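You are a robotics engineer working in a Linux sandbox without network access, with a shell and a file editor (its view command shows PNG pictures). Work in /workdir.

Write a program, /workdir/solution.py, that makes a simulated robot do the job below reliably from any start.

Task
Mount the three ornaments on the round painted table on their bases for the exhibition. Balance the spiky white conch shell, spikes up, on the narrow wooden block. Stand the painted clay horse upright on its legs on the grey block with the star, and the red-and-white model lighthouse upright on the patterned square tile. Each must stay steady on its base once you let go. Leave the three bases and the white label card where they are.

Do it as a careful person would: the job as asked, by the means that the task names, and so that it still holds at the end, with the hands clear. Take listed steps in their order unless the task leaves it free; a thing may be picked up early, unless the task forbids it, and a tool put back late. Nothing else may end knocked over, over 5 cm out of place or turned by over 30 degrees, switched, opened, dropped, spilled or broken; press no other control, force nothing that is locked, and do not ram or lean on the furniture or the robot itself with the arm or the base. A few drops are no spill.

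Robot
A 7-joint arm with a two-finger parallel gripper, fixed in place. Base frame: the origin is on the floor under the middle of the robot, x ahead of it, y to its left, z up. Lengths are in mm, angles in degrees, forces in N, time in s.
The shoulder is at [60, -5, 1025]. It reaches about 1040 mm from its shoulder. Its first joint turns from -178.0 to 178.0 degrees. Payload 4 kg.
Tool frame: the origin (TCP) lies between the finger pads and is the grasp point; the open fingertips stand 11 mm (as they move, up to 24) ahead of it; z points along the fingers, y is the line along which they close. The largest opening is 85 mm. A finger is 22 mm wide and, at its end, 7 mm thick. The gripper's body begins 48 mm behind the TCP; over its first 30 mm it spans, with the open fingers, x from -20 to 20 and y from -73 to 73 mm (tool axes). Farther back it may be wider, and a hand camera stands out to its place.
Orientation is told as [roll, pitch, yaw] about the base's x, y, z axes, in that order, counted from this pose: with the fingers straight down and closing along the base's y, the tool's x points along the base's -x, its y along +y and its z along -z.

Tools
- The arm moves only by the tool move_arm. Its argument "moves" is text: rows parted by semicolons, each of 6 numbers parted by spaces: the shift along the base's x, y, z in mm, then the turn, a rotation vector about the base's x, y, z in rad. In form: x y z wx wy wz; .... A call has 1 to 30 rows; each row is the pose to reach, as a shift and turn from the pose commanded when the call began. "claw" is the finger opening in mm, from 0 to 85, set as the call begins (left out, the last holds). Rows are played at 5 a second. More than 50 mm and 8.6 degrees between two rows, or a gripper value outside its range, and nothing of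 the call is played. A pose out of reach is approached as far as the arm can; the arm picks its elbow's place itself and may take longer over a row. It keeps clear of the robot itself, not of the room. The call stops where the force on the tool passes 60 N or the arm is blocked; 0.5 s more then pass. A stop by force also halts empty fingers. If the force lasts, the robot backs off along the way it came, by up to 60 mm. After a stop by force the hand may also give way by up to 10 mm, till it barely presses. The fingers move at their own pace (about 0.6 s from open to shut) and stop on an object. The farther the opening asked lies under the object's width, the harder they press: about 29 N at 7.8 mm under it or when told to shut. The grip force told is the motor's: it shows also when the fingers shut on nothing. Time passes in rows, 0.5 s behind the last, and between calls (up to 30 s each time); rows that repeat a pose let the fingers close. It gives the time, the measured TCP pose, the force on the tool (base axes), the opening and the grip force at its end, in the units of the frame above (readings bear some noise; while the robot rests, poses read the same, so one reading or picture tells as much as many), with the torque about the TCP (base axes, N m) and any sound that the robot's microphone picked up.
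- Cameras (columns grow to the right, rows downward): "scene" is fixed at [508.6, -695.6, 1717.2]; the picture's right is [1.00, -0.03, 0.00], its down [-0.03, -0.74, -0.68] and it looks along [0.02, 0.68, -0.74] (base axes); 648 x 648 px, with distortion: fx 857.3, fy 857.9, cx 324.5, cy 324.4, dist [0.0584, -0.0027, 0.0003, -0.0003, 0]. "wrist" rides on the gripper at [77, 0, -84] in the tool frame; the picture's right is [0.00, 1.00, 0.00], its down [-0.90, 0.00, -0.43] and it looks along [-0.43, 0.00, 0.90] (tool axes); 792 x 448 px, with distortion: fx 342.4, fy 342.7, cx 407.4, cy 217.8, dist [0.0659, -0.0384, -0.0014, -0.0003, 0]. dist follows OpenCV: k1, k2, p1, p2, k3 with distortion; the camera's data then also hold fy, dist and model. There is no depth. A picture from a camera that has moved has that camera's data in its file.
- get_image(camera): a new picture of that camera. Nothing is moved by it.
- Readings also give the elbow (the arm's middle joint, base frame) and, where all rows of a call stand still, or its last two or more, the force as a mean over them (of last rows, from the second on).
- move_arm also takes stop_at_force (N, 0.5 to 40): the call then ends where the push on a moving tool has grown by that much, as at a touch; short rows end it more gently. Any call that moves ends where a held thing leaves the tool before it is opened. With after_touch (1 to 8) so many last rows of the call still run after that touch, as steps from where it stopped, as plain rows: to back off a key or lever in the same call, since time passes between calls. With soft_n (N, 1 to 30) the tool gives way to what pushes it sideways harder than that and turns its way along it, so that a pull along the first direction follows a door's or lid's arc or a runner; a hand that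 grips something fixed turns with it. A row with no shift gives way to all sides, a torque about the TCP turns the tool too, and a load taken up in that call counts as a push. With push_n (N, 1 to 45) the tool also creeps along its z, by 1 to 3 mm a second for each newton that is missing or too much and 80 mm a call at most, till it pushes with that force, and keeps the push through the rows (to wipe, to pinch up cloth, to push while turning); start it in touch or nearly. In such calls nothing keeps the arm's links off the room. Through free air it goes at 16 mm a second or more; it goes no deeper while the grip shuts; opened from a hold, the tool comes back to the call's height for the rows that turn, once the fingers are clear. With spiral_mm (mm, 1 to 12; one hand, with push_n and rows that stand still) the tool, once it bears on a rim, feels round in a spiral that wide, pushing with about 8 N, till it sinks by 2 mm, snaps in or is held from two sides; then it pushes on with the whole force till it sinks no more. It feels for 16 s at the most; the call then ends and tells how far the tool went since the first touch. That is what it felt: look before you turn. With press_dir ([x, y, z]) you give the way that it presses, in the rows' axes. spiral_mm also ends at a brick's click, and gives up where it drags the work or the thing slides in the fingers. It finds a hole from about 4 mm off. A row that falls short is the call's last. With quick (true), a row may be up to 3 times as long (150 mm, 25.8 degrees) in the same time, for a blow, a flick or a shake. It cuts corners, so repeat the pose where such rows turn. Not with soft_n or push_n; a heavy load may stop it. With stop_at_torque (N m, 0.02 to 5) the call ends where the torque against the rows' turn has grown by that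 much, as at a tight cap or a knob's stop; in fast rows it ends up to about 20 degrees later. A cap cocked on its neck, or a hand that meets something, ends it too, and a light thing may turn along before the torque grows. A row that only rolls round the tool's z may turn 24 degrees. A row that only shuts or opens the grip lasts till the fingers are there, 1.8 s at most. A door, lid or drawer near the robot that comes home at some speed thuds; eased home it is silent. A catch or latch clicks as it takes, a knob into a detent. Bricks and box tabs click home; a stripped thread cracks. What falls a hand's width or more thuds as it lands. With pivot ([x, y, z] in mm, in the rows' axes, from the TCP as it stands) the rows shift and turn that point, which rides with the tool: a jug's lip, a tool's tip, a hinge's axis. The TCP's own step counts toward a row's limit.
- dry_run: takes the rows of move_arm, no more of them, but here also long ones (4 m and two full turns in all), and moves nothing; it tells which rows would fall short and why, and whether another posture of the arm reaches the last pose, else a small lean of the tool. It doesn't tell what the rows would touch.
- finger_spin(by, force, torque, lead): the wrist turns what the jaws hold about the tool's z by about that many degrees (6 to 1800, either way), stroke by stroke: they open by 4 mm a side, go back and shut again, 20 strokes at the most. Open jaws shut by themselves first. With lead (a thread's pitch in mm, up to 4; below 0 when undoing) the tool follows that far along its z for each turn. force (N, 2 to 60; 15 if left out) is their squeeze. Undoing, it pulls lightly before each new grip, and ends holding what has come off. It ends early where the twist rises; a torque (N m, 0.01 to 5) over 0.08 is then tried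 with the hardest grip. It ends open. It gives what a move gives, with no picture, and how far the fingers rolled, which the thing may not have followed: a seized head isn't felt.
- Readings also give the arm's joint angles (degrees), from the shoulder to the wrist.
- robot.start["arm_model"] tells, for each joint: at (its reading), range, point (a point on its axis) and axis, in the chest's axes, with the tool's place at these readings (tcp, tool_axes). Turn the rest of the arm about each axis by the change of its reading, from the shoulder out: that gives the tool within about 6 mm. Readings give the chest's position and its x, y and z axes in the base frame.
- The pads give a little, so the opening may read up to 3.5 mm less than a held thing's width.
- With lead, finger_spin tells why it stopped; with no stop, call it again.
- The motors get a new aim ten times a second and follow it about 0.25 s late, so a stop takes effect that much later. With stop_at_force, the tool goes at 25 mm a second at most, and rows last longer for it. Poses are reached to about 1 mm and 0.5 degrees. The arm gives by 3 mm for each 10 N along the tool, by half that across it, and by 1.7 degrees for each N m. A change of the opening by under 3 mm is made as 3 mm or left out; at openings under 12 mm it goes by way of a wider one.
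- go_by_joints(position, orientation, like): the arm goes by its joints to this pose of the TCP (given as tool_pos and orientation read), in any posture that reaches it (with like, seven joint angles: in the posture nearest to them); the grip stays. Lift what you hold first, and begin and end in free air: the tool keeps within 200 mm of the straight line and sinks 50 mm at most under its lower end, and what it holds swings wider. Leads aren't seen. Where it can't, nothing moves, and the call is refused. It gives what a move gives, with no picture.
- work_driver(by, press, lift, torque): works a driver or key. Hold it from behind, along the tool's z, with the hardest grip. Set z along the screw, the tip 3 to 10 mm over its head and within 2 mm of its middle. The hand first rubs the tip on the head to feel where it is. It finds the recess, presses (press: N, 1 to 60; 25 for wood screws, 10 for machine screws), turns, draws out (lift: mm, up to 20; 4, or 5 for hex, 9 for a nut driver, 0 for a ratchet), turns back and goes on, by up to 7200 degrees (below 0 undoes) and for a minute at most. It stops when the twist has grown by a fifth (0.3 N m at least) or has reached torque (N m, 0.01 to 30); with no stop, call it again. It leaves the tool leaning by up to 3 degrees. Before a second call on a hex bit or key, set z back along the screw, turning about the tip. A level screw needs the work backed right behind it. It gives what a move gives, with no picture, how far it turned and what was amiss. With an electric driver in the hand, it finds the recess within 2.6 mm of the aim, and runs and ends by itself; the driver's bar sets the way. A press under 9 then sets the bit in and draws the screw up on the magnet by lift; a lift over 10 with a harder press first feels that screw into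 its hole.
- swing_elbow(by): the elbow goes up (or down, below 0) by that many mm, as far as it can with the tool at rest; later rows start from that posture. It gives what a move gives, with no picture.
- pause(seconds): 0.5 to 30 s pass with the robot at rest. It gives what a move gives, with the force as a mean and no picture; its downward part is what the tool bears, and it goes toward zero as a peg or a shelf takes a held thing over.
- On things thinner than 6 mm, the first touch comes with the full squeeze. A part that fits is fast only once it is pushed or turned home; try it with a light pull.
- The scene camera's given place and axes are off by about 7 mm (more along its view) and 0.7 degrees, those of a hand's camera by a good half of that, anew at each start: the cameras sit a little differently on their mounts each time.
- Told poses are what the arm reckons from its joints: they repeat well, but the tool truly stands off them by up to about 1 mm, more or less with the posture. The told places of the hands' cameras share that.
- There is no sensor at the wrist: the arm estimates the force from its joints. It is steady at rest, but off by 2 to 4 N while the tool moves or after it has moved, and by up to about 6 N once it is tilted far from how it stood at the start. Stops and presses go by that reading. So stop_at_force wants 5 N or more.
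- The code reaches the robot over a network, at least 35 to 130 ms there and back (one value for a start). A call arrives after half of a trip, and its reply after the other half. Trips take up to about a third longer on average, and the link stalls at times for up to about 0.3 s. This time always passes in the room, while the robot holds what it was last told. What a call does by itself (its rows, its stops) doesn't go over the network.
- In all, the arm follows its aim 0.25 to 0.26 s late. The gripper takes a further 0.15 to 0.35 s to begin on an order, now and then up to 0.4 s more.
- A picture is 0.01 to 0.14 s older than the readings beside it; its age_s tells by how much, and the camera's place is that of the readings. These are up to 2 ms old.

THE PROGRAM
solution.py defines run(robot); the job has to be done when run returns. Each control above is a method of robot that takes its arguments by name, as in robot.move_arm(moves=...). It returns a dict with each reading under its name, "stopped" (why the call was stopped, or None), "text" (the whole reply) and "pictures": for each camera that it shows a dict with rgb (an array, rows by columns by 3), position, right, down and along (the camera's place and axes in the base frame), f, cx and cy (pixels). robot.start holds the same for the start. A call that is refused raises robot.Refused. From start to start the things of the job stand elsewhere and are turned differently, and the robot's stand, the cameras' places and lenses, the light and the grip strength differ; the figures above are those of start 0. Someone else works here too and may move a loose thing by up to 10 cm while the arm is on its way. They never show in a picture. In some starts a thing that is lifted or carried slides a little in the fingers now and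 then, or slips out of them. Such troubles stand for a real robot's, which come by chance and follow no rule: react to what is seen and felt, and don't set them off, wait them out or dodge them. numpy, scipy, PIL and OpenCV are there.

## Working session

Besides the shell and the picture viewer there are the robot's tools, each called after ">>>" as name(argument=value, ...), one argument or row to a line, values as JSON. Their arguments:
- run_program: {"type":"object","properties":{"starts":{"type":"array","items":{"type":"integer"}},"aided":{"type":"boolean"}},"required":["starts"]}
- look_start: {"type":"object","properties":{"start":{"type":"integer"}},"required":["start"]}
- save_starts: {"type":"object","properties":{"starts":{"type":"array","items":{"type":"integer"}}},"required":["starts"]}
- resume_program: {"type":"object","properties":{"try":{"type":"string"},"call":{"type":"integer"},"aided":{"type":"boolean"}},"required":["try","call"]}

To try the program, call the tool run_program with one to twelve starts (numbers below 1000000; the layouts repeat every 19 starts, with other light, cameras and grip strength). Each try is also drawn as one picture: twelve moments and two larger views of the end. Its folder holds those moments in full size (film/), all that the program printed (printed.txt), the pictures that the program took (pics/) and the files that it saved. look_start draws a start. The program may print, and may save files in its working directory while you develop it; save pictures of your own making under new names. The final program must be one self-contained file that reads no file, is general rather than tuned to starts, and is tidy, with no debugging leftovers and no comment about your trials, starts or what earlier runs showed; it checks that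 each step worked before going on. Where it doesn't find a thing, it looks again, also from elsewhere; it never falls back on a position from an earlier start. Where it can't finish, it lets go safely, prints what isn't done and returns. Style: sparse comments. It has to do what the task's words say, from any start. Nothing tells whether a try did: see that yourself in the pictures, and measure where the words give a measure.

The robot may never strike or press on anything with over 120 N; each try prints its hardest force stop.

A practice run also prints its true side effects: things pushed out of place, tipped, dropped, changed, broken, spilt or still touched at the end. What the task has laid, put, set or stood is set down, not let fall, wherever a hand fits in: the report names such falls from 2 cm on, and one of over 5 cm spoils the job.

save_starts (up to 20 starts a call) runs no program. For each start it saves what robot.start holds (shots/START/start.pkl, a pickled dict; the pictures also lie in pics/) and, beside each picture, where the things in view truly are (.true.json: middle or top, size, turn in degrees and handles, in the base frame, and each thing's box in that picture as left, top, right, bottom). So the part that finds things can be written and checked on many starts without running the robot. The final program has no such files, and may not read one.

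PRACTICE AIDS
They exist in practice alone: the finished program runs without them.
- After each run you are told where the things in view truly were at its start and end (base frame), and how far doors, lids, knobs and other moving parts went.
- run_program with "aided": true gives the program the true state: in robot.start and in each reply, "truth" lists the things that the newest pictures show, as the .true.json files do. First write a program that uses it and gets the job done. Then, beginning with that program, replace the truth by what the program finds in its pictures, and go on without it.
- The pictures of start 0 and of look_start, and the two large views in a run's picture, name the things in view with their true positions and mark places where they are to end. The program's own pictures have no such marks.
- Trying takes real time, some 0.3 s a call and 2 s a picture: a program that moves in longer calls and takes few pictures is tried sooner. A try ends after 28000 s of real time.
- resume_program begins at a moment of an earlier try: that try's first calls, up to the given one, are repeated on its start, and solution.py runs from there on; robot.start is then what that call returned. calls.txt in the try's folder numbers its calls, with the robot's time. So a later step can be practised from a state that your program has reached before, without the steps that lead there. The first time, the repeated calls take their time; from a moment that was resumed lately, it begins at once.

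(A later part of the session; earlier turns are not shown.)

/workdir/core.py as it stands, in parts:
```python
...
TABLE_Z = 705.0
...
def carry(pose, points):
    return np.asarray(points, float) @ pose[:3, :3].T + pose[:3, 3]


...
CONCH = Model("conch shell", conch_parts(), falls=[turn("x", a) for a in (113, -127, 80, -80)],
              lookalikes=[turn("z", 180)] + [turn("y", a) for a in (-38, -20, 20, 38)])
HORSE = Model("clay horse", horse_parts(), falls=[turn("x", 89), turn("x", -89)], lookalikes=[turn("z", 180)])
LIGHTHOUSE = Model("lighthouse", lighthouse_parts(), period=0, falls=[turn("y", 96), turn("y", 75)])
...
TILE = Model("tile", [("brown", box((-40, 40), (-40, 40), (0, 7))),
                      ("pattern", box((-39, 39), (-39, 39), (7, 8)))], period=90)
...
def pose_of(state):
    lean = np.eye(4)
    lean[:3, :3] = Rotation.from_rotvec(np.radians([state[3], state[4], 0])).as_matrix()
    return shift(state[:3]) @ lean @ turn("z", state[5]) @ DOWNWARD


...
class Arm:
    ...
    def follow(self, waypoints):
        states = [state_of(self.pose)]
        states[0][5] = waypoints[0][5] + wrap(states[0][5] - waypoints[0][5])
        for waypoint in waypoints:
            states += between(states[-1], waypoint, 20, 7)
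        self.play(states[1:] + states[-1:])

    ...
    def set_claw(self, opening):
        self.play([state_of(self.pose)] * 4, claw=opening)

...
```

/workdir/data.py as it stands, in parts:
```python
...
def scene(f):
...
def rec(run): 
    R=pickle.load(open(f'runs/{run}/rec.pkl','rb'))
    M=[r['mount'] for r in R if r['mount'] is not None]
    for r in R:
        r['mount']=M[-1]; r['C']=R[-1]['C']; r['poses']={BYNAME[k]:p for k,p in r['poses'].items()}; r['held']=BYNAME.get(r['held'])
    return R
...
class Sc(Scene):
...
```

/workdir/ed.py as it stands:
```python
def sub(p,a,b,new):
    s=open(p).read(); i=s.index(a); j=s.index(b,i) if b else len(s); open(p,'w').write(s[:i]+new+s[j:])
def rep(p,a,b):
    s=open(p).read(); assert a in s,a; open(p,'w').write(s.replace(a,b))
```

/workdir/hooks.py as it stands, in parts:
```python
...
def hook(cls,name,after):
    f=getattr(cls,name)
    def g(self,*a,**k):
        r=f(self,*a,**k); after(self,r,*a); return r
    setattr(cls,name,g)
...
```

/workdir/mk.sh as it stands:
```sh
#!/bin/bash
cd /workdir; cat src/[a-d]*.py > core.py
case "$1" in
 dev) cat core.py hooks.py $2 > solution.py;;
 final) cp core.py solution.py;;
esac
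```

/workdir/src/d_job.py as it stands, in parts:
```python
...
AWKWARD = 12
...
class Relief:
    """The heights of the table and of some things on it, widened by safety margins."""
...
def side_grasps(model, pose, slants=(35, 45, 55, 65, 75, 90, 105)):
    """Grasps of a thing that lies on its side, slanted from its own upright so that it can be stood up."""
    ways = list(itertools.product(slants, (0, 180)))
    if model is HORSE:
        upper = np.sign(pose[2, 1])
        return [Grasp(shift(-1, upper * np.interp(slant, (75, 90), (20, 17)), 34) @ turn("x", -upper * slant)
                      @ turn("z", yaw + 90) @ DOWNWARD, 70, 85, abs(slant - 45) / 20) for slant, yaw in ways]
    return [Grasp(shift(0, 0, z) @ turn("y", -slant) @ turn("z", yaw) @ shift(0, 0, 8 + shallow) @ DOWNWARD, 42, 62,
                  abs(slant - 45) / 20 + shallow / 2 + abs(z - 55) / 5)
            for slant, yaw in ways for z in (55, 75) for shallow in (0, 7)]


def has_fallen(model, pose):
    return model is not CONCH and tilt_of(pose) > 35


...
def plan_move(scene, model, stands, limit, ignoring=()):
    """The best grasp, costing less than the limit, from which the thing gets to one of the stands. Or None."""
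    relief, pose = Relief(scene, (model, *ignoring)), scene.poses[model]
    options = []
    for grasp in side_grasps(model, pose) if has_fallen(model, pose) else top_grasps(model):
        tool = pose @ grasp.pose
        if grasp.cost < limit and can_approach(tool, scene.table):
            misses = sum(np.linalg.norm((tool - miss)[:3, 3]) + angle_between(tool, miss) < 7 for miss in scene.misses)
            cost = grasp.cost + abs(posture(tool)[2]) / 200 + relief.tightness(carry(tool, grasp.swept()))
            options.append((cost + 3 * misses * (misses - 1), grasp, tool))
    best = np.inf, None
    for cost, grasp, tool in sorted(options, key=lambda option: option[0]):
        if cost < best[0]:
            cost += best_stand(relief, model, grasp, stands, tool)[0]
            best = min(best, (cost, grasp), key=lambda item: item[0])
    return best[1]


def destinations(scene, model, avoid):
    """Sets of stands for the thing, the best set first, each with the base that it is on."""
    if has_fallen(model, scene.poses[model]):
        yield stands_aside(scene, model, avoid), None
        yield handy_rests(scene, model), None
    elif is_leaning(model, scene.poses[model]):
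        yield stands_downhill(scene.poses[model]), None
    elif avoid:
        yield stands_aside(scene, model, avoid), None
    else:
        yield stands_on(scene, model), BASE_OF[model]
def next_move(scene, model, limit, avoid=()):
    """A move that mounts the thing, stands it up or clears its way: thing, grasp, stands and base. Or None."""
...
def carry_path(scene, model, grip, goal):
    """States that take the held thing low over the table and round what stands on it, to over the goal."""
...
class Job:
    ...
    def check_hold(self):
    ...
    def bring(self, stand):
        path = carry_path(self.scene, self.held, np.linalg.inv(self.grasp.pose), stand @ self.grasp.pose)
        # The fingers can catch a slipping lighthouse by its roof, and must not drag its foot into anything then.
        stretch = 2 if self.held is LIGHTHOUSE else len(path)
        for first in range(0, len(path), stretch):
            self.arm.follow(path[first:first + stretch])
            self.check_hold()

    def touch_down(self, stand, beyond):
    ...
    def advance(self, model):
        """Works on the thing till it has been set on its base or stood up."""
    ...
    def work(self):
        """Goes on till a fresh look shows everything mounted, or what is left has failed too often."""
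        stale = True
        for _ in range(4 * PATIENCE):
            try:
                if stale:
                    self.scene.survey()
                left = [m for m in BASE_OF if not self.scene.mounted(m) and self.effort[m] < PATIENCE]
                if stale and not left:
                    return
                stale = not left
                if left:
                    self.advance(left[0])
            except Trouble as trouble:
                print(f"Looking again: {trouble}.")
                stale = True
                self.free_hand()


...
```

```bash
cd /workdir && export OMP_NUM_THREADS=1 OPENBLAS_NUM_THREADS=1 && python3 - <<'E'
from ed import rep
rep('src/d_job.py','''for slant, yaw in ways for z in (55, 75) for shallow in (0, 7)]''','''for slant, yaw in ways for z in (55, 40, 75) for shallow in (0, 7, 11)]''')
rep('src/d_job.py','''        path = carry_path(self.scene, self.held, np.linalg.inv(self.grasp.pose), stand @ self.grasp.pose)
        # The fingers can catch a slipping lighthouse by its roof, and must not drag its foot into anything then.
        stretch = 2 if self.held is LIGHTHOUSE else len(path)
        for first in range(0, len(path), stretch):
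            self.arm.follow(path[first:first + stretch])
            self.check_hold()
''','''        grip = np.linalg.inv(self.grasp.pose)
        path = carry_path(self.scene, self.held, grip, stand @ self.grasp.pose)
        # The fingers can catch a slipping lighthouse by its roof, and must not drag its foot into anything then.
        checks = brinks(self.scene, self.held, grip, path) if self.held is LIGHTHOUSE else []
        for stretch in filter(len, np.split(path, checks)):
            self.arm.follow(stretch)
            self.check_hold()
''')
rep('src/d_job.py','''    return best[1]


# ---------------------------------------------------------------- the job
''','''    return best[1]


def brinks(scene, model, grip, path):
    """The steps of the path in which the held thing may first get over higher ground."""
    relief = Relief(scene, (model,))
    cells = relief.cells(np.array([carry(pose_of(state) @ grip, model.corners) for state in path]))
    rises = np.diff(relief.heights[-1][cells].max(axis=1), prepend=TABLE_Z)
    return sorted({step + later for step in np.flatnonzero(rises > 3) for later in range(3)})


# ---------------------------------------------------------------- the job
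''')
E
./mk.sh; time python3 t_fall.py 160; cat > t_404.py <<'E'
from data import *
R=rec('035_start404'); sc=Sc(R[-1]); sc.misses=[]
mv=next_move(sc,LIGHTHOUSE,AWKWARD) or next_move(sc,LIGHTHOUSE,np.inf); print(mv and (mv[0].name,mv[1].cost))
E
python3 t_404.py
```

```text
160 160 moves 2.31875 max t 6
('clay horse', 0.5)
real	3m19.368s
user	6m34.838s
sys	0m0.138s
```

```bash
cd /workdir && cat > x_slide.py <<'E'

hook(Job,'__init__',lambda j,r,*a:j.effort.update({HORSE:99,CONCH:99}))
_follow=Arm.follow
def follow(self,waypoints):
    job=STATE['job']
    if job.held is LIGHTHOUSE and not STATE.get('slid'):
        tile=job.scene.poses[TILE][:2,3]
        if len(waypoints)==1 and np.linalg.norm(waypoints[-1][:2]-tile)<100:
            STATE['k']=STATE.get('k',-1)+1
            if STATE['k']==int(abs(job.scene.table[0]*7+tile[0]*1000))%2:
                STATE['slid']=True
                print('test slide',STATE['k'],'at',round(np.linalg.norm(self.pose[:2,3]-tile)),'height',round(self.pose[2,3]-803))
                for c in (46,0):
                    try: self.set_claw(c)
                    except Trouble as t: print('  ',t)
                print('   width',self.width)
    _follow(self,waypoints)
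Arm.follow=follow
E
./mk.sh dev x_slide.py
```

```text
(no output)
```

>>> run_program(
  starts=[410,400,402,405,408,409],
  aided=true,
)

```text
start 410: the program ran to its end; ended at 140 s after 67 calls; force stops 0; side effects: none; picture: runs/036_start410/film.png
truly, at the start (base frame, mm): clay horse middle [733.0, 339.0, 760.0], turned 98.0 degrees; lino block middle [582.0, 210.0, 713.0], turned 113.0 degrees; small model lighthouse middle [524.0, 312.0, 772.0], turned 12.0 degrees; painted tile middle [650.0, 337.0, 709.0], turned -179.0 degrees; conch shell middle [595.0, 61.0, 757.0], turned -2.0 degrees; wooden plaque middle [786.0, 96.0, 717.0], turned -83.0 degrees
truly, at the end (base frame, mm): clay horse middle [733.0, 339.0, 760.0], turned 98.0 degrees; lino block middle [582.0, 210.0, 713.0], turned 113.0 degrees; small model lighthouse middle [650.0, 337.0, 780.0], turned 14.0 degrees; painted tile middle [652.0, 337.0, 709.0], turned -179.0 degrees; conch shell middle [595.0, 61.0, 757.0], turned -2.0 degrees; wooden plaque middle [786.0, 96.0, 717.0], turned -83.0 degrees; exhibit label middle [790.0, 220.0, 724.0], turned -110.0 degrees
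test slide 1 at 63 height 51
   width 29.0
Looking again: the lighthouse slid down in the fingers.
Not mounted: conch shell, clay horse.

start 400: the program ran to its end; ended at 149 s after 70 calls; force stops 0; side effects: none; picture: runs/036_start400/film.png
truly, at the start (base frame, mm): clay horse middle [422.0, 239.0, 760.0], turned 119.0 degrees; lino block middle [577.0, 156.0, 713.0], turned -153.0 degrees; small model lighthouse middle [454.0, 131.0, 772.0], turned -150.0 degrees; painted tile middle [606.0, 316.0, 709.0], turned -110.0 degrees; conch shell middle [485.0, 40.0, 757.0], turned -180.0 degrees; wooden plaque middle [670.0, 40.0, 717.0], turned -90.0 degrees; exhibit label middle [740.0, 220.0, 724.0], turned -110.0 degrees
truly, at the end (base frame, mm): clay horse middle [422.0, 239.0, 760.0], turned 119.0 degrees; lino block middle [577.0, 156.0, 713.0], turned -153.0 degrees; small model lighthouse middle [606.0, 316.0, 780.0], turned -124.0 degrees; painted tile middle [606.0, 316.0, 709.0], turned -110.0 degrees; conch shell middle [485.0, 40.0, 757.0], turned 180.0 degrees; wooden plaque middle [670.0, 40.0, 717.0], turned -90.0 degrees; exhibit label middle [740.0, 220.0, 724.0], turned -110.0 degrees
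test slide 1 at 80 height 34
   width 34.3
Looking again: the lighthouse slid down in the fingers.
Not mounted: conch shell, clay horse.

start 402: the program ran to its end; ended at 242 s after 116 calls; force stops 0; side effects: none; picture: runs/036_start402/film.png
truly, at the start (base frame, mm): clay horse middle [487.0, 283.0, 760.0], turned 64.0 degrees; lino block middle [627.0, 143.0, 713.0], turned -82.0 degrees; small model lighthouse middle [500.0, 145.0, 772.0], turned 131.0 degrees; painted tile middle [611.0, 255.0, 709.0], turned 41.0 degrees; conch shell middle [485.0, -10.0, 757.0], turned 180.0 degrees; wooden plaque middle [670.0, -10.0, 717.0], turned -90.0 degrees
truly, at the end (base frame, mm): clay horse middle [487.0, 283.0, 760.0], turned 64.0 degrees; lino block middle [627.0, 143.0, 713.0], turned -82.0 degrees; small model lighthouse middle [610.0, 257.0, 780.0], turned 69.0 degrees; painted tile middle [611.0, 255.0, 709.0], turned 41.0 degrees; conch shell middle [485.0, -10.0, 757.0], turned 180.0 degrees; wooden plaque middle [670.0, -10.0, 717.0], turned -90.0 degrees; exhibit label middle [740.0, 170.0, 724.0], turned -110.0 degrees
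test slide 1 at 65 height 35
   width 0.0
Looking again: the lighthouse slipped out of the fingers.
Looking again: the arm fell short.
Not mounted: conch shell, clay horse.

start 405: the program ran to its end; ended at 144 s after 67 calls; force stops 0; side effects: none; picture: runs/036_start405/film.png
truly, at the start (base frame, mm): clay horse middle [441.0, 230.0, 760.0], turned 81.0 degrees; lino block middle [584.0, 147.0, 713.0], turned 104.0 degrees; small model lighthouse middle [460.0, 89.0, 772.0], turned -167.0 degrees; painted tile middle [528.0, 266.0, 709.0], turned 78.0 degrees; conch shell middle [435.0, -10.0, 757.0], turned 180.0 degrees; wooden plaque middle [620.0, -10.0, 717.0], turned -90.0 degrees
truly, at the end (base frame, mm): clay horse middle [441.0, 230.0, 760.0], turned 81.0 degrees; lino block middle [584.0, 147.0, 713.0], turned 104.0 degrees; small model lighthouse middle [528.0, 267.0, 780.0], turned -124.0 degrees; painted tile middle [528.0, 266.0, 709.0], turned 78.0 degrees; conch shell middle [435.0, -10.0, 757.0], turned 180.0 degrees; wooden plaque middle [620.0, -10.0, 717.0], turned -90.0 degrees; exhibit label middle [690.0, 170.0, 724.0], turned -110.0 degrees
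test slide 1 at 65 height 42
   width 30.7
Looking again: the arm fell short.
Not mounted: conch shell, clay horse.

start 408: the program ran to its end; ended at 150 s after 75 calls; force stops 0; side effects: none; picture: runs/036_start408/film.png
truly, at the start (base frame, mm): clay horse middle [577.0, 250.0, 760.0], turned -180.0 degrees; lino block middle [624.0, 149.0, 713.0], turned -154.0 degrees; small model lighthouse middle [520.0, 130.0, 772.0], turned 180.0 degrees; painted tile middle [776.0, 289.0, 709.0], turned 115.0 degrees; conch shell middle [597.0, 23.0, 757.0], turned -179.0 degrees; wooden plaque middle [770.0, -10.0, 717.0], turned -90.0 degrees
truly, at the end (base frame, mm): clay horse middle [577.0, 250.0, 760.0], turned 180.0 degrees; lino block middle [624.0, 149.0, 713.0], turned -154.0 degrees; small model lighthouse middle [777.0, 291.0, 780.0], turned -144.0 degrees; painted tile middle [776.0, 291.0, 709.0], turned 114.0 degrees; conch shell middle [597.0, 23.0, 757.0], turned -179.0 degrees; wooden plaque middle [770.0, -10.0, 717.0], turned -90.0 degrees; exhibit label middle [840.0, 170.0, 724.0], turned -110.0 degrees
truly, parts that move: near radiator valve turns from 0 (shut) to 180 (open) degrees: 0 at the start, 0 to 0 on the way, 0 at the end
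test slide 1 at 81 height 35
   width 26.0
Looking again: the lighthouse slid down in the fingers.
Not mounted: conch shell, clay horse.

start 409: the program ran to its end; ended at 90 s after 40 calls; force stops 0; side effects: none; picture: runs/036_start409/film.png
truly, at the start (base frame, mm): clay horse middle [513.0, 290.0, 760.0], turned -48.0 degrees; lino block middle [640.0, 205.0, 713.0], turned 127.0 degrees; small model lighthouse middle [514.0, 194.0, 772.0], turned 7.0 degrees; painted tile middle [640.0, 320.0, 709.0], turned 180.0 degrees; conch shell middle [484.0, 71.0, 757.0], turned 175.0 degrees; wooden plaque middle [651.0, 86.0, 717.0], turned -95.0 degrees; decorated bottle middle [430.0, 670.0, 1087.0], turned -140.0 degrees
truly, at the end (base frame, mm): clay horse middle [513.0, 290.0, 760.0], turned -48.0 degrees; lino block middle [640.0, 205.0, 713.0], turned 127.0 degrees; small model lighthouse middle [641.0, 319.0, 780.0], turned 18.0 degrees; painted tile middle [640.0, 320.0, 709.0], turned 180.0 degrees; conch shell middle [484.0, 71.0, 757.0], turned 175.0 degrees; wooden plaque middle [651.0, 86.0, 717.0], turned -95.0 degrees; exhibit label middle [740.0, 220.0, 724.0], turned -110.0 degrees
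Not mounted: conch shell, clay horse.
```

```bash
cd /workdir && ./mk.sh dev
```

```text
(no output)
```

>>> resume_program(
  try="035_start404",
  call=35,
  aided=true,
)

```text
start 404: the program ran to its end; ended at 493 s after 208 calls; force stops 0; side effects: none; picture: runs/037_start404/film.png
truly, at the start (base frame, mm): clay horse middle [532.0, 177.0, 760.0], turned 58.0 degrees; lino block middle [626.0, 46.0, 713.0], turned 60.0 degrees; small model lighthouse middle [500.0, 55.0, 772.0], turned -112.0 degrees; painted tile middle [672.0, 232.0, 709.0], turned 7.0 degrees; conch shell middle [535.0, -60.0, 757.0], turned 180.0 degrees; wooden plaque middle [771.0, -4.0, 717.0], turned -126.0 degrees; decorated bottle middle [480.0, 570.0, 1087.0], turned -140.0 degrees
truly, at the end (base frame, mm): clay horse middle [616.0, 50.0, 776.0], turned 149.0 degrees; lino block middle [627.0, 44.0, 713.0], turned 60.0 degrees; small model lighthouse middle [672.0, 233.0, 780.0], turned 75.0 degrees; painted tile middle [672.0, 232.0, 709.0], turned 7.0 degrees; conch shell middle [769.0, -2.0, 781.0], turned 145.0 degrees; wooden plaque middle [771.0, -4.0, 717.0], turned -126.0 degrees; exhibit label middle [790.0, 120.0, 724.0], turned -110.0 degrees
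Looking again: the ornament slipped out of the fingers.
Looking again: the ornament slipped out of the fingers.
All three ornaments stand on their bases.
```

```bash
cd /workdir; for r in 402 405; do echo == $r; grep -B9 -A9 "TROUBLE the arm fell short" runs/036_start$r/log.txt | cut -c1-230 | grep -v " S "; done; echo; grep -n "TROUBLE\| H \|short" runs/037_start404/log.txt | cut -c1-170
```

```text
== 402
160  .68 {'stop_at_force': 5.5} [491.7, 101.4, 771.3] [-1.1, 55.1, -39.2] F [1.6, -1.3, -1.6] w 46.4 30.3 J [-26  85 -58  58  19  95 123] stopped in row 6: the force on the tool changed by as much as was aske
160 short 2.9
162  .69 {'claw': 62} [491.7, 101.4, 771.3] [-1.1, 55.2, -39.2] F [1.7, -1.5, -1.7] w 62.4 0.2 J [-26  85 -58  58  19  95 123] 
163  .70 {} [511.0, 86.6, 788.2] [-1.1, 55.1, -39.1] F [1.6, -1.7, -1.5] w 62.4 0.1 J [-24  84 -58  52  19 101 124] 
165  .71 {} [573.0, 39.4, 842.5] [3.3, 52.3, -35.4] F [1.7, -1.7, -2.8] w 62.4 0.1 J [-19  84 -58  28  20 118 131] 
167  .72 {'claw': 85} [573.0, 39.4, 842.6] [3.3, 52.3, -35.4] F [1.8, -1.4, -2.7] w 85.2 0.1 J [-19  84 -58  28  20 118 131] 
167 C light 1.00 0.66 1.1 | clay  0.96 0.69 1.1 | conch 0.70 0.58 1.3 | grey  0.28 0.79 0.9 | tile 1.00 0.72 1.9
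167 T lighthouse [482.9 108.9  -0.  142.9   0. ] true [483.0, 108.0] 0.0 61.0 0
169  .74 {} [573.6, 38.7, 883.5] [4.5, 51.2, -35.1] F [2.1, -1.1, -0.1] w 85.2 0.0 J [-18  77 -42  30   5 117 135]  out of reach, approached as far as the arm can: row 3 (row 3: joint 6 at its end (1 is at the shoulder); short by 
169 TROUBLE the arm fell short
171  .75 {} [512.6, 217.4, 979.9] [0.1, 0.0, -42.5] F [0.3, 0.9, 0.1] w 85.2 0.2 J [  4  34 -36  79  20  73  96] 
174  .77 {} [650.7, 184.0, 979.8] [0.0, -0.2, -126.3] F [-0.4, 1.5, 0.5] w 85.2 0.0 J [ 12  48 -14  47  10  86  32] 
178  .79 {} [629.7, 90.2, 980.7] [-0.3, 0.3, 155.4] F [-1.8, 0.6, 1.6] w 85.2 0.0 J [ 10  39   3  62  -2  78 -32] 
180  .81 {} [583.9, 109.0, 899.7] [0.2, -0.1, 113.3] F [0.3, 2.6, -0.5] w 85.2 0.1 J [ 19  38  13  80  -9  63 -71] 
183  .83 {} [531.9, 23.9, 979.6] [0.2, 0.0, 49.5] F [-0.3, 1.4, 0.9] w 85.2 0.1 J [  23   27   31   87  -14   70 -120] 
== 405
56  .16 {'claw': 0} [460.2, 89.8, 803.6] [0.0, 0.2, -165.4] F [1.1, 1.1, -0.1] w 40.3 33.7 J [-136  -44 -128  111  -47   49   49] 
58  .17 {} [459.9, 89.7, 820.5] [0.0, 0.2, -165.4] F [1.6, 0.8, -2.0] w 40.3 33.6 J [-135  -43 -126  111  -45   51   48] 
58 H lighthouse d [-0.  -0.4  0.3] [-0.  -0.3  0.2] [0.93, 0.71] [ 459.6   90.    16.7 -120.6    0.1] true [460.0, 90.0] 17.0 -167.0 0
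58 C clay  0.75 0.66 0.8 | conch 0.55 0.49 1.7 | woode 0.24 0.96 0.5 | tile 0.25 0.94 0.8
61  .19 {} [500.9, 194.0, 845.1] [0.1, 0.0, -146.7] F [-0.3, -1.1, -0.7] w 40.3 34.2 J [-129  -45 -130   95  -39   59   45] 
62  .20 {} [505.9, 206.0, 844.9] [0.1, 0.0, -146.7] F [-0.1, 0.5, -1.5] w 40.3 33.4 J [-128  -46 -130   93  -39   60   44] 
64  .21 {'claw': 46} [506.1, 205.9, 845.6] [0.1, 0.0, -147.3] F [0.7, 0.4, -1.4] w 46.5 0.0 J [-128  -46 -130   93  -40   60   43] 
66  .22 {'claw': 0} [506.1, 205.8, 845.7] [0.1, 0.0, -147.3] F [0.6, 0.4, -1.1] w 30.7 33.9 J [-128  -46 -130   93  -40   60   43] 
67  .23 {} [513.1, 215.2, 846.7] [0.8, 0.0, -146.8] F [0.9, -5.9, 14.5] w 30.7 33.7 J [-128  -47 -129   90  -39   61   42] 
67 TROUBLE the arm fell short
68  .24 {'stop_at_force': 5.5} [514.0, 215.4, 846.3] [0.6, 0.2, -146.8] F [0.6, -1.1, 0.1] w 30.7 34.0 J [-128  -47 -129   91  -40   61   42] stopped in row 3: the force on the tool changed by as much as was aske
70  .25 {'stop_at_force': 5.5} [513.8, 215.8, 846.3] [0.7, 0.0, -146.8] F [0.0, -0.3, -0.3] w 30.7 34.1 J [-128  -47 -129   90  -40   62   42] stopped in row 3: the force on the tool changed by as much as was aske
70 short 42.5
72  .26 {'claw': 66} [513.5, 215.0, 846.4] [0.7, 0.0, -146.8] F [0.1, -0.2, 0.3] w 66.7 0.0 J [-128  -47 -129   90  -40   62   42] 
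73  .27 {} [513.2, 216.0, 877.2] [0.7, 0.1, -146.8] F [1.2, 0.7, -0.5] w 66.7 0.1 J [-127  -45 -127   89  -38   65   40] 
75  .28 {} [511.9, 216.1, 972.0] [0.8, 0.1, -146.8] F [-0.5, -0.6, -1.7] w 66.7 0.1 J [-125  -39 -123   80  -32   78   36] 
75 TROUBLE the lighthouse slid down in the fingers
79  .29 {} [434.1, 190.3, 994.8] [0.4, -0.2, -24.5] F [2.0, 0.8, -1.5] w 66.7 0.1 J [-133  -20 -148   94  -12   68  143] 
82  .31 {} [575.7, 201.2, 994.7] [-0.4, 0.1, -105.3] F [-1.0, 0.4, -1.7] w 66.7 0.0 J [-140  -41 -135   64  -28   85   75] 

29:137 short -1.4
32:140 H conch shell d [-0.4  0.1  1.3] [-0.1 -0.2  0.5] [0.95, 0.54] [535.3 -61.6  12.9 179.4   0.3] true [534.0, -61.0] 13.0 180.0 1
36:147 H conch shell d [-0.1  2.1  6.8] [ 3.  -1.1  1.6] [0.96, 0.39] [769.2  -4.2  33.5 143.    3.3] true [768.0, -5.0] 31.0 143.0 4
41:152 short 2.8
55:169 short 0.0
58:172 H clay horse d [ 0.4  0.5 -2.3] [-0.2 -1.9 -0.1] [0.8, 0.67] [525.2 168.2  18.5  59.1   2. ] true [532.0, 178.0] 17.0 59.0 0
62:181 H clay horse d [0.3 0.1 1.5] [ 0.1  1.4 -0. ] [0.83, 0.69] [621.4  46.3  40.  150.5   1.6] true [612.0, 53.0] 33.0 150.0 5
67:186 short 4.0
81:204 short 0.1
84:208 H clay horse d [ 0.   0.7 -2.1] [-0.1  0.7 -0. ] [0.79, 0.62] [623.3  46.5  35.  149.9   0.3] true [616.0, 52.0] 33.0 150.0 0
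87:212 H clay horse d [-0.9  0.6  1.8] [-0.1  2.  -0.3] [0.84, 0.68] [630.9 -90.   14.5 150.3   2.1] true [624.0, -85.0] 11.0 150.0 3
90:215 short 1.7
104:235 short -0.0
107:238 H lighthouse d [ 0.9  0.4 -0. ] [-0.5  0.7  0.2] [0.97, 0.72] [565.3  97.   12.9  56.9  95.9] true [557.0, 90.0] -11.0 -33.0 96
110:240 TROUBLE the ornament slipped out of the fingers
112:243 TROUBLE the lighthouse slipped out of the fingers
134:275 short -0.3
137:278 H clay horse d [ 0.   0.8 -0.4] [ 0.1 -0.4  0.2] [0.82, 0.62] [632.7 -91.3  17.6 150.    0.4] true [626.0, -87.0] 17.0 150.0 0
140:283 H clay horse d [ 0.5  0.7 -1.5] [-0.1  0.7  0.1] [0.79, 0.62] [622.2  46.4  43.8 149.7   0.7] true [615.0, 51.0] 42.0 149.0 0
144:286 short -0.5
159:305 short -0.0
162:308 H clay horse d [ 0.1  0.6 -0.9] [-0.2  0.3  0.2] [0.8, 0.61] [622.1  44.8  34.1 149.6   0.5] true [615.0, 50.0] 33.0 149.0 0
165:313 H clay horse d [ 0.1  0.7 -0.2] [-0.2 -0.2  0.1] [0.82, 0.64] [631.3 -90.2  17.7 149.2   0.4] true [625.0, -86.0] 17.0 149.0 0
168:316 short 0.6
182:335 short 0.2
185:338 H lighthouse d [0.8 0.3 0.3] [-0.2 -0.1  0.1] [1.0, 0.72] [579.3  97.3  13.1  44.9  96.4] true [570.0, 90.0] -7.0 -24.0 96
190:342 TROUBLE the ornament slipped out of the fingers
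192:345 TROUBLE the lighthouse slipped out of the fingers
213:379 short 0.4
216:382 H clay horse d [-0.1  1.  -0.3] [-0.  -0.2 -0. ] [0.82, 0.63] [632.4 -92.   16.8 149.2   0.1] true [626.0, -87.0] 16.0 149.0 0
219:386 H clay horse d [ 0.7  0.8 -1.6] [-0.   0.2  0.2] [0.8, 0.62] [622.8  45.4  43.9 149.    0.4] true [616.0, 50.0] 42.0 149.0 0
223:390 short -0.2
237:411 short -0.5
240:414 H lighthouse d [-0.1  0.3  0.5] [-0.1  0.5 -0.4] [0.86, 0.74] [547.7 155.   13.1  58.   96.3] true [539.0, 150.0] -5.0 -11.0 96
244:424 H lighthouse d [-0.9 -0.2 -1.2] [ 0.1  0.8 -0.3] [0.85, 0.71] [485.6 156.9  18.7  59.5   0.8] true [486.0, 158.0] 19.0 76.0 1
247:427 short 0.7
264:454 short 0.1
267:458 H lighthouse d [-0.2  0.2  1.8] [0.5 0.6 0. ] [0.96, 0.64] [484.2 159.1  15.2  68.5   0.7] true [485.0, 159.0] 17.0 76.0 0
275:467 H lighthouse d [0.5 0.4 0.2] [ 0.5 -0.2  0.4] [0.96, 0.67] [671.5 233.   33.9  67.1   0.8] true [672.0, 232.0] 33.0 75.0 1
279:471 short 0.2
```

```bash
cd /workdir && sed -n '100,112p;180,192p;235,247p' runs/037_start404/log.txt | cut -c1-210
```

```text
230  .66 {'claw': 62} [533.0, 61.5, 807.6] [-0.1, -31.9, 50.5] F [0.6, -1.3, 1.0] w 61.9 0.2 J [ 16  41  37 121 -88  51 -42] 
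230 C light 1.00 0.65 0.2 | conch 0.78 0.33 10.2 | grey  1.00 0.78 5.0 | woode 0.61 0.62 1.2 | tile 0.32 0.58 1.5 | label 0.47 0.56 1.3
230 T lighthouse [566.3  97.7  -4.   50.5  96.7] true [558.0, 90.0] -27.0 -33.0 96
235  .68 {'stop_at_force': 5.5} [558.2, 91.4, 743.6] [-0.1, -31.9, 50.5] F [-0.4, 0.5, 1.2] w 61.9 0.0 J [  18   52   33  118 -100   50  -36] 
235 short -0.0
236  .69 {'claw': 0} [558.5, 91.7, 744.1] [0.0, -31.6, 50.5] F [0.5, 0.1, 1.6] w 45.9 43.8 J [  18   52   33  117 -100   49  -37] 
238  .70 {} [558.5, 91.5, 760.6] [0.1, -31.6, 50.5] F [-0.3, -0.5, 0.5] w 45.9 43.1 J [ 18  49  33 118 -97  49 -40] 
238 H lighthouse d [ 0.9  0.4 -0. ] [-0.5  0.7  0.2] [0.97, 0.72] [565.3  97.   12.9  56.9  95.9] true [557.0, 90.0] -11.0 -33.0 96
238 C conch 0.18 0.18 12.4 | grey  0.98 0.56 5.4 | woode 0.44 0.55 1.4 | label 0.36 0.57 0.8
240  .72 {} [552.3, 97.3, 772.9] [-5.8, -31.9, 66.3] F [-1.5, -2.3, 5.3] w 0.0 26.1 J [ 18  48  34 117 -92  51 -30] stopped in row 5: the held thing left the tool; the commanded pose is 
240 TROUBLE the ornament slipped out of the fingers
243  .73 {'claw': 62} [552.2, 97.5, 772.8] [-5.6, -31.9, 66.1] F [-1.2, -1.1, -0.9] w 61.9 0.1 J [ 17  48  34 117 -92  51 -30] 
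243 TROUBLE the lighthouse slipped out of the fingers
330 T lighthouse [578.1  96.9  -3.7  49.9  96.5] true [570.0, 90.0] -23.0 -23.0 96
335  .123 {'stop_at_force': 5.5} [575.2, 96.2, 746.8] [0.4, 6.5, -130.0] F [-1.0, -0.4, 1.4] w 61.9 0.1 J [ 18  48  16  97 -29  34  66] 
335 short 0.2
337  .124 {'claw': 0} [575.2, 96.2, 747.0] [0.4, 6.5, -130.0] F [-0.9, -0.4, 1.6] w 46.9 43.9 J [ 18  48  16  97 -29  34  66] 
338  .125 {} [575.6, 96.9, 763.8] [0.4, 6.5, -130.0] F [0.9, -0.8, 0.3] w 46.9 43.3 J [ 19  46  17  96 -28  37  65] 
338 H lighthouse d [0.8 0.3 0.3] [-0.2 -0.1  0.1] [1.0, 0.72] [579.3  97.3  13.1  44.9  96.4] true [570.0, 90.0] -7.0 -24.0 96
338 C clay  0.08 0.79 1.1 | grey  0.61 0.78 2.6 | woode 0.17 0.42 4.4
340  .127 {} [575.6, 96.4, 779.2] [0.4, 6.5, -130.0] F [-1.8, 1.6, 1.6] w 46.9 44.0 J [ 19  45  18  96 -27  38  64] 
341  .128 {} [567.9, 108.4, 778.3] [0.1, 6.3, -127.8] F [0.5, -0.3, -1.0] w 46.9 43.6 J [ 20  45  17  97 -27  38  65] 
342  .129 {} [540.8, 153.9, 772.9] [1.0, 6.5, -120.2] F [-1.3, 0.4, 4.2] w 0.0 30.7 J [ 24  44  14 100 -25  34  66] stopped in row 6: the held thing left the tool; the commanded pose is 
342 TROUBLE the ornament slipped out of the fingers
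345  .130 {'claw': 62} [540.8, 153.9, 772.8] [0.9, 6.4, -120.2] F [-0.1, 0.8, -0.5] w 61.5 0.0 J [ 24  44  14 100 -25  34  66] 
345 TROUBLE the lighthouse slipped out of the fingers
406 T lighthouse [548.6 155.4  -4.2  59.3  96.8] true [540.0, 150.0] -22.0 -11.0 96
411  .162 {'stop_at_force': 5.5} [534.9, 141.2, 739.6] [-0.1, -6.8, 59.1] F [-2.4, 0.3, 0.4] w 61.9 0.0 J [ 40  53  43 103 -60  45 -84] 
411 short -0.5
413  .163 {'claw': 0} [534.7, 141.6, 739.8] [-0.2, -6.8, 59.0] F [-1.6, -0.7, 0.3] w 42.5 43.5 J [ 40  53  43 103 -60  45 -84] 
414  .164 {} [534.1, 141.2, 757.2] [-0.2, -6.8, 59.0] F [0.3, 1.2, -0.6] w 42.5 43.6 J [ 41  51  44 103 -58  46 -86] 
414 H lighthouse d [-0.1  0.3  0.5] [-0.1  0.5 -0.4] [0.86, 0.74] [547.7 155.   13.1  58.   96.3] true [539.0, 150.0] -5.0 -11.0 96
414 C clay  0.30 0.53 2.9 | grey  0.43 0.62 3.0 | label 0.62 0.74 1.2
420  .166 {} [539.4, 154.6, 773.4] [48.8, 0.1, -30.8] F [-0.1, -1.3, -0.7] w 42.5 43.9 J [  13   54   28  123 -108   67 -107] 
424  .167 {} [478.2, 144.9, 799.8] [37.4, 89.8, -83.2] F [-0.1, 0.7, 2.3] w 42.5 43.6 J [ -21   81    4  123  -96   97 -156] 
424 H lighthouse d [-0.9 -0.2 -1.2] [ 0.1  0.8 -0.3] [0.85, 0.71] [485.6 156.9  18.7  59.5   0.8] true [486.0, 158.0] 19.0 76.0 1
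424 C tile 0.71 0.57 6.6 | label 0.66 0.74 1.4
427  .169 {'stop_at_force': 5.5} [477.9, 146.3, 780.7] [173.4, 90.0, 52.9] F [-0.5, 0.3, 0.7] w 42.2 43.5 J [ -21   84    4  120  -96   97 -156] stopped in row 12: the force on the tool changed by as much as wa
427 short 0.7
```

```bash
cd /workdir && python3 - <<'E'
from ed import rep
rep('src/d_job.py','''                if left:
                    self.advance(left[0])
''','''                fallen = [m for m in left if m in self.scene.poses and has_fallen(m, self.scene.poses[m])]
                if left:
                    self.advance((fallen or left)[0])
''')
E
./mk.sh final && cp solution.py core_v6.py && awk 'length>120' solution.py | wc -l && python3 -m pyflakes solution.py 2>&1 | head; python3 -c "import solution" && diff core_v5.py core_v6.py
```

```text
0
python3.13: No module named pyflakes
643a644
>         states[0][5] = waypoints[0][5] + wrap(states[0][5] - waypoints[0][5])
961c962
<             for slant, yaw in ways for z in (55, 75) for shallow in (0, 7)]
---
>             for slant, yaw in ways for z in (55, 40, 75) for shallow in (0, 7, 11)]
1119a1121,1128
> def brinks(scene, model, grip, path):
>     """The steps of the path in which the held thing may first get over higher ground."""
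>     relief = Relief(scene, (model,))
>     cells = relief.cells(np.array([carry(pose_of(state) @ grip, model.corners) for state in path]))
>     rises = np.diff(relief.heights[-1][cells].max(axis=1), prepend=TABLE_Z)
>     return sorted({step + later for step in np.flatnonzero(rises > 3) for later in range(3)})
> 
> 
1153,1154c1162,1164
<         if self.arm.slipped or self.arm.width < self.grasp.width - 18:
<             model, self.held = self.held, None
---
>         model, narrowing = self.held, self.grasp.width - self.arm.width
>         if self.arm.slipped or narrowing > 18:
>             self.held = None
1156a1167,1170
>         if model is LIGHTHOUSE and narrowing > 4.5:
>             self.grasp.width = round(self.arm.width)
>             self.put_down_here()
>             raise Trouble(f"the {model.name} slid down in the fingers")
1176c1190,1196
<         self.arm.follow(carry_path(self.scene, self.held, np.linalg.inv(self.grasp.pose), stand @ self.grasp.pose))
---
>         grip = np.linalg.inv(self.grasp.pose)
>         path = carry_path(self.scene, self.held, grip, stand @ self.grasp.pose)
>         # The fingers can catch a slipping lighthouse by its roof, and must not drag its foot into anything then.
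>         checks = brinks(self.scene, self.held, grip, path) if self.held is LIGHTHOUSE else []
>         for stretch in filter(len, np.split(path, checks)):
>             self.arm.follow(stretch)
>             self.check_hold()
1271a1292
>                 fallen = [m for m in left if m in self.scene.poses and has_fallen(m, self.scene.poses[m])]
1273c1294
<                     self.advance(left[0])
---
>                     self.advance((fallen or left)[0])
```

>>> run_program(
  starts=[500,501,502,503,504,505,506,507,508,509,510,511],
)

```text
start 500: the program ran to its end; ended at 150 s after 73 calls; force stops 0; side effects: none; picture: runs/038_start500/film.png
truly, at the start (base frame, mm): clay horse middle [441.0, 230.0, 760.0], turned 81.0 degrees; lino block middle [584.0, 147.0, 713.0], turned 104.0 degrees; small model lighthouse middle [460.0, 89.0, 772.0], turned -167.0 degrees; painted tile middle [528.0, 266.0, 709.0], turned 78.0 degrees; conch shell middle [435.0, -10.0, 757.0], turned 180.0 degrees; wooden plaque middle [620.0, -10.0, 717.0], turned -90.0 degrees; decorated bottle middle [380.0, 620.0, 1087.0], turned -140.0 degrees
truly, at the end (base frame, mm): clay horse middle [594.0, 149.0, 776.0], turned 14.0 degrees; lino block middle [584.0, 147.0, 713.0], turned 104.0 degrees; small model lighthouse middle [527.0, 267.0, 780.0], turned -151.0 degrees; painted tile middle [528.0, 266.0, 709.0], turned 78.0 degrees; conch shell middle [620.0, -11.0, 781.0], turned -180.0 degrees; wooden plaque middle [620.0, -10.0, 717.0], turned -90.0 degrees; exhibit label middle [690.0, 170.0, 724.0], turned -110.0 degrees
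All three ornaments stand on their bases.

start 501: the program ran to its end; ended at 146 s after 73 calls; force stops 0; side effects: none; picture: runs/038_start501/film.png
truly, at the start (base frame, mm): clay horse middle [605.0, 278.0, 760.0], turned 174.0 degrees; lino block middle [754.0, 150.0, 713.0], turned -167.0 degrees; small model lighthouse middle [559.0, 187.0, 772.0], turned 178.0 degrees; painted tile middle [726.0, 319.0, 709.0], turned 120.0 degrees; conch shell middle [527.0, 88.0, 757.0], turned 174.0 degrees; wooden plaque middle [770.0, 40.0, 717.0], turned -90.0 degrees; decorated bottle middle [530.0, 670.0, 1087.0], turned -140.0 degrees
truly, at the end (base frame, mm): clay horse middle [751.0, 163.0, 776.0], turned 104.0 degrees; lino block middle [754.0, 150.0, 713.0], turned -167.0 degrees; small model lighthouse middle [727.0, 320.0, 780.0], turned -180.0 degrees; painted tile middle [726.0, 319.0, 709.0], turned 121.0 degrees; conch shell middle [763.0, 46.0, 781.0], turned -178.0 degrees; wooden plaque middle [770.0, 40.0, 717.0], turned -90.0 degrees; exhibit label middle [840.0, 220.0, 724.0], turned -110.0 degrees; decorated bottle middle [530.0, 670.0, 1087.0], turned -140.0 degrees
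All three ornaments stand on their bases.

start 502: the program ran to its end; ended at 182 s after 90 calls; force stops 0; side effects: none; picture: runs/038_start502/film.png
truly, at the start (base frame, mm): clay horse middle [504.0, 156.0, 760.0], turned 150.0 degrees; lino block middle [509.0, 7.0, 713.0], turned 165.0 degrees; small model lighthouse middle [410.0, -13.0, 772.0], turned -92.0 degrees; painted tile middle [632.0, 182.0, 709.0], turned -156.0 degrees; conch shell middle [485.0, -110.0, 757.0], turned 180.0 degrees; wooden plaque middle [725.0, -75.0, 717.0], turned 106.0 degrees; exhibit label middle [740.0, 70.0, 724.0], turned -110.0 degrees
truly, at the end (base frame, mm): clay horse middle [512.0, 18.0, 776.0], turned 75.0 degrees; lino block middle [509.0, 7.0, 713.0], turned 165.0 degrees; small model lighthouse middle [633.0, 181.0, 780.0], turned -79.0 degrees; painted tile middle [632.0, 182.0, 709.0], turned -156.0 degrees; conch shell middle [724.0, -76.0, 781.0], turned -164.0 degrees; wooden plaque middle [725.0, -75.0, 717.0], turned 106.0 degrees; exhibit label middle [740.0, 70.0, 724.0], turned -110.0 degrees
Looking again: the conch shell is not where it was.
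All three ornaments stand on their bases.

start 503: the program ran to its end; ended at 160 s after 78 calls; force stops 0; side effects: none; picture: runs/038_start503/film.png
truly, at the start (base frame, mm): clay horse middle [577.0, 250.0, 760.0], turned 180.0 degrees; lino block middle [624.0, 149.0, 713.0], turned -154.0 degrees; small model lighthouse middle [520.0, 130.0, 772.0], turned 180.0 degrees; painted tile middle [776.0, 289.0, 709.0], turned 115.0 degrees; conch shell middle [597.0, 23.0, 757.0], turned -179.0 degrees; wooden plaque middle [770.0, -10.0, 717.0], turned -90.0 degrees
truly, at the end (base frame, mm): clay horse middle [619.0, 160.0, 776.0], turned 116.0 degrees; lino block middle [624.0, 149.0, 713.0], turned -154.0 degrees; small model lighthouse middle [777.0, 289.0, 780.0], turned 171.0 degrees; painted tile middle [776.0, 289.0, 709.0], turned 115.0 degrees; conch shell middle [770.0, -11.0, 781.0], turned 180.0 degrees; wooden plaque middle [770.0, -10.0, 717.0], turned -90.0 degrees; exhibit label middle [840.0, 170.0, 724.0], turned -110.0 degrees; near radiator valve middle [975.0, 314.0, 1036.0], turned to 0.0 degrees (shut 0.0, open 180.0)
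truly, parts that move: near radiator valve turns from 0 (shut) to 180 (open) degrees: 0 at the start, 0 to 0 on the way, 0 at the end
All three ornaments stand on their bases.

start 504: the program ran to its end; ended at 143 s after 73 calls; force stops 0; side effects: none; picture: runs/038_start504/film.png
truly, at the start (base frame, mm): clay horse middle [513.0, 290.0, 760.0], turned -48.0 degrees; lino block middle [640.0, 205.0, 713.0], turned 127.0 degrees; small model lighthouse middle [514.0, 194.0, 772.0], turned 7.0 degrees; painted tile middle [640.0, 320.0, 709.0], turned 180.0 degrees; conch shell middle [484.0, 71.0, 757.0], turned 175.0 degrees; wooden plaque middle [651.0, 86.0, 717.0], turned -95.0 degrees; exhibit label middle [740.0, 220.0, 724.0], turned -110.0 degrees; painted round table middle [585.0, 160.0, 352.0], turned 180.0 degrees
truly, at the end (base frame, mm): clay horse middle [630.0, 197.0, 776.0], turned -143.0 degrees; lino block middle [640.0, 205.0, 713.0], turned 127.0 degrees; small model lighthouse middle [639.0, 319.0, 780.0], turned 11.0 degrees; painted tile middle [640.0, 320.0, 709.0], turned -180.0 degrees; conch shell middle [651.0, 86.0, 781.0], turned 174.0 degrees; wooden plaque middle [651.0, 86.0, 717.0], turned -95.0 degrees; exhibit label middle [740.0, 220.0, 724.0], turned -110.0 degrees
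All three ornaments stand on their bases.

start 505: the program ran to its end; ended at 150 s after 74 calls; force stops 0; side effects: none; picture: runs/038_start505/film.png
truly, at the start (base frame, mm): clay horse middle [733.0, 339.0, 760.0], turned 98.0 degrees; lino block middle [582.0, 210.0, 713.0], turned 113.0 degrees; small model lighthouse middle [524.0, 312.0, 772.0], turned 12.0 degrees; painted tile middle [650.0, 337.0, 709.0], turned -179.0 degrees; conch shell middle [595.0, 61.0, 757.0], turned -2.0 degrees; wooden plaque middle [786.0, 96.0, 717.0], turned -83.0 degrees
truly, at the end (base frame, mm): clay horse middle [592.0, 214.0, 776.0], turned 22.0 degrees; lino block middle [582.0, 210.0, 713.0], turned 113.0 degrees; small model lighthouse middle [649.0, 338.0, 780.0], turned 8.0 degrees; painted tile middle [650.0, 337.0, 709.0], turned -179.0 degrees; conch shell middle [784.0, 96.0, 781.0], turned 6.0 degrees; wooden plaque middle [786.0, 96.0, 717.0], turned -83.0 degrees; exhibit label middle [790.0, 220.0, 724.0], turned -110.0 degrees
All three ornaments stand on their bases.

start 506: the program ran to its end; ended at 234 s after 113 calls; force stops 0; side effects: none; picture: runs/038_start506/film.png
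truly, at the start (base frame, mm): clay horse middle [467.0, 183.0, 760.0], turned -96.0 degrees; lino block middle [516.0, 7.0, 713.0], turned 136.0 degrees; small model lighthouse middle [395.0, 29.0, 772.0], turned -153.0 degrees; painted tile middle [604.0, 151.0, 709.0], turned 177.0 degrees; conch shell middle [435.0, -110.0, 757.0], turned 180.0 degrees; wooden plaque middle [689.0, -81.0, 717.0], turned -69.0 degrees
truly, at the end (base frame, mm): clay horse middle [507.0, -2.0, 776.0], turned -134.0 degrees; lino block middle [516.0, 7.0, 713.0], turned 137.0 degrees; small model lighthouse middle [606.0, 151.0, 780.0], turned -151.0 degrees; painted tile middle [604.0, 151.0, 709.0], turned 177.0 degrees; conch shell middle [689.0, -83.0, 781.0], turned -159.0 degrees; wooden plaque middle [689.0, -81.0, 717.0], turned -69.0 degrees; exhibit label middle [690.0, 70.0, 724.0], turned -110.0 degrees; near radiator valve middle [825.0, 214.0, 1036.0], turned to 0.0 degrees (shut 0.0, open 180.0)
truly, parts that move: near radiator valve turns from 0 (shut) to 180 (open) degrees: 0 at the start, 0 to 0 on the way, 0 at the end
Looking again: the conch shell is not where it was.
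Looking again: the ornament slipped out of the fingers.
All three ornaments stand on their bases.

start 507: the program ran to its end; ended at 179 s after 90 calls; force stops 0; side effects: none; picture: runs/038_start507/film.png
truly, at the start (base frame, mm): clay horse middle [483.0, 101.0, 760.0], turned 19.0 degrees; lino block middle [696.0, -19.0, 713.0], turned -73.0 degrees; small model lighthouse middle [524.0, -77.0, 772.0], turned -5.0 degrees; painted tile middle [712.0, 134.0, 709.0], turned -108.0 degrees; conch shell middle [535.0, -160.0, 757.0], turned 180.0 degrees; wooden plaque middle [720.0, -160.0, 717.0], turned -90.0 degrees
truly, at the end (base frame, mm): clay horse middle [707.0, -17.0, 776.0], turned 17.0 degrees; lino block middle [696.0, -19.0, 713.0], turned -73.0 degrees; small model lighthouse middle [712.0, 135.0, 780.0], turned 12.0 degrees; painted tile middle [712.0, 134.0, 709.0], turned -108.0 degrees; conch shell middle [720.0, -160.0, 781.0], turned 180.0 degrees; wooden plaque middle [720.0, -160.0, 717.0], turned -90.0 degrees; exhibit label middle [790.0, 20.0, 724.0], turned -110.0 degrees
All three ornaments stand on their bases.

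start 508: the program ran to its end; ended at 147 s after 74 calls; force stops 0; side effects: none; picture: runs/038_start508/film.png
truly, at the start (base frame, mm): clay horse middle [503.0, 181.0, 760.0], turned 145.0 degrees; lino block middle [640.0, 90.0, 713.0], turned -32.0 degrees; small model lighthouse middle [485.0, 88.0, 772.0], turned 80.0 degrees; painted tile middle [640.0, 220.0, 709.0], turned 180.0 degrees; conch shell middle [488.0, -23.0, 757.0], turned 166.0 degrees; wooden plaque middle [751.0, -22.0, 717.0], turned -95.0 degrees
truly, at the end (base frame, mm): clay horse middle [647.0, 100.0, 776.0], turned 58.0 degrees; lino block middle [640.0, 90.0, 713.0], turned -32.0 degrees; small model lighthouse middle [639.0, 220.0, 780.0], turned 87.0 degrees; painted tile middle [640.0, 220.0, 709.0], turned 180.0 degrees; conch shell middle [751.0, -22.0, 781.0], turned 175.0 degrees; wooden plaque middle [751.0, -22.0, 717.0], turned -95.0 degrees; exhibit label middle [740.0, 120.0, 724.0], turned -110.0 degrees
All three ornaments stand on their bases.

start 509: the program ran to its end; ended at 264 s after 120 calls; force stops 0; side effects: none; picture: runs/038_start509/film.png
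truly, at the start (base frame, mm): clay horse middle [364.0, 96.0, 760.0], turned 115.0 degrees; lino block middle [461.0, 231.0, 713.0], turned -100.0 degrees; small model lighthouse middle [454.0, 111.0, 772.0], turned -70.0 degrees; painted tile middle [631.0, 284.0, 709.0], turned 155.0 degrees; conch shell middle [435.0, -10.0, 757.0], turned 180.0 degrees; wooden plaque middle [671.0, 31.0, 717.0], turned -126.0 degrees
truly, at the end (base frame, mm): clay horse middle [448.0, 235.0, 776.0], turned 171.0 degrees; lino block middle [461.0, 231.0, 713.0], turned -100.0 degrees; small model lighthouse middle [629.0, 285.0, 780.0], turned -61.0 degrees; painted tile middle [631.0, 284.0, 709.0], turned 155.0 degrees; conch shell middle [672.0, 36.0, 781.0], turned 155.0 degrees; wooden plaque middle [677.0, 29.0, 717.0], turned -126.0 degrees; exhibit label middle [690.0, 170.0, 724.0], turned -110.0 degrees
Looking again: the ornament slipped out of the fingers.
Looking again: the ornament slipped out of the fingers.
All three ornaments stand on their bases.

start 510: the program ran to its end; ended at 154 s after 75 calls; force stops 0; side effects: none; picture: runs/038_start510/film.png
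truly, at the start (base frame, mm): clay horse middle [580.0, 172.0, 760.0], turned -98.0 degrees; lino block middle [772.0, 71.0, 713.0], turned 10.0 degrees; small model lighthouse middle [664.0, 79.0, 772.0], turned 10.0 degrees; painted tile middle [764.0, 212.0, 709.0], turned 97.0 degrees; conch shell middle [635.0, -10.0, 757.0], turned 180.0 degrees; wooden plaque middle [897.0, 43.0, 717.0], turned -42.0 degrees
truly, at the end (base frame, mm): clay horse middle [774.0, 59.0, 776.0], turned -80.0 degrees; lino block middle [772.0, 71.0, 713.0], turned 10.0 degrees; small model lighthouse middle [764.0, 212.0, 780.0], turned 24.0 degrees; painted tile middle [764.0, 212.0, 709.0], turned 97.0 degrees; conch shell middle [892.0, 39.0, 781.0], turned -151.0 degrees; wooden plaque middle [897.0, 43.0, 717.0], turned -42.0 degrees; exhibit label middle [890.0, 170.0, 724.0], turned -110.0 degrees
All three ornaments stand on their bases.

start 511: the program ran to its end; ended at 150 s after 73 calls; force stops 0; side effects: none; picture: runs/038_start511/film.png
truly, at the start (base frame, mm): clay horse middle [474.0, 124.0, 760.0], turned -13.0 degrees; lino block middle [678.0, 57.0, 713.0], turned 27.0 degrees; small model lighthouse middle [580.0, 48.0, 772.0], turned -86.0 degrees; painted tile middle [708.0, 184.0, 709.0], turned -109.0 degrees; conch shell middle [535.0, -110.0, 757.0], turned 180.0 degrees; wooden plaque middle [715.0, -81.0, 717.0], turned 75.0 degrees
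truly, at the end (base frame, mm): clay horse middle [683.0, 47.0, 776.0], turned -62.0 degrees; lino block middle [678.0, 57.0, 713.0], turned 27.0 degrees; small model lighthouse middle [709.0, 184.0, 780.0], turned -73.0 degrees; painted tile middle [708.0, 184.0, 709.0], turned -109.0 degrees; conch shell middle [715.0, -81.0, 781.0], turned 166.0 degrees; wooden plaque middle [715.0, -81.0, 717.0], turned 75.0 degrees; exhibit label middle [790.0, 70.0, 724.0], turned -110.0 degrees
All three ornaments stand on their bases.
```

```bash
cd /workdir && cmp solution.py runs/038_start509/solution.py && python3 - <<'E'
import cv2,numpy as np,glob
ims=[]
for s in range(500,512):
    f=sorted(glob.glob(f'runs/038_start{s}/film/*.png'))[-1]
    im=cv2.resize(cv2.imread(f)[100:400,190:520],None,fx=1.2,fy=1.2,interpolation=cv2.INTER_CUBIC)
    cv2.putText(im,str(s),(5,22),0,.7,(0,0,255),2); ims.append(im)
cv2.imwrite('v_a.png',np.vstack([np.hstack(ims[i:i+4]) for i in (0,4,8)]))
E
```

```text
(no output)
```

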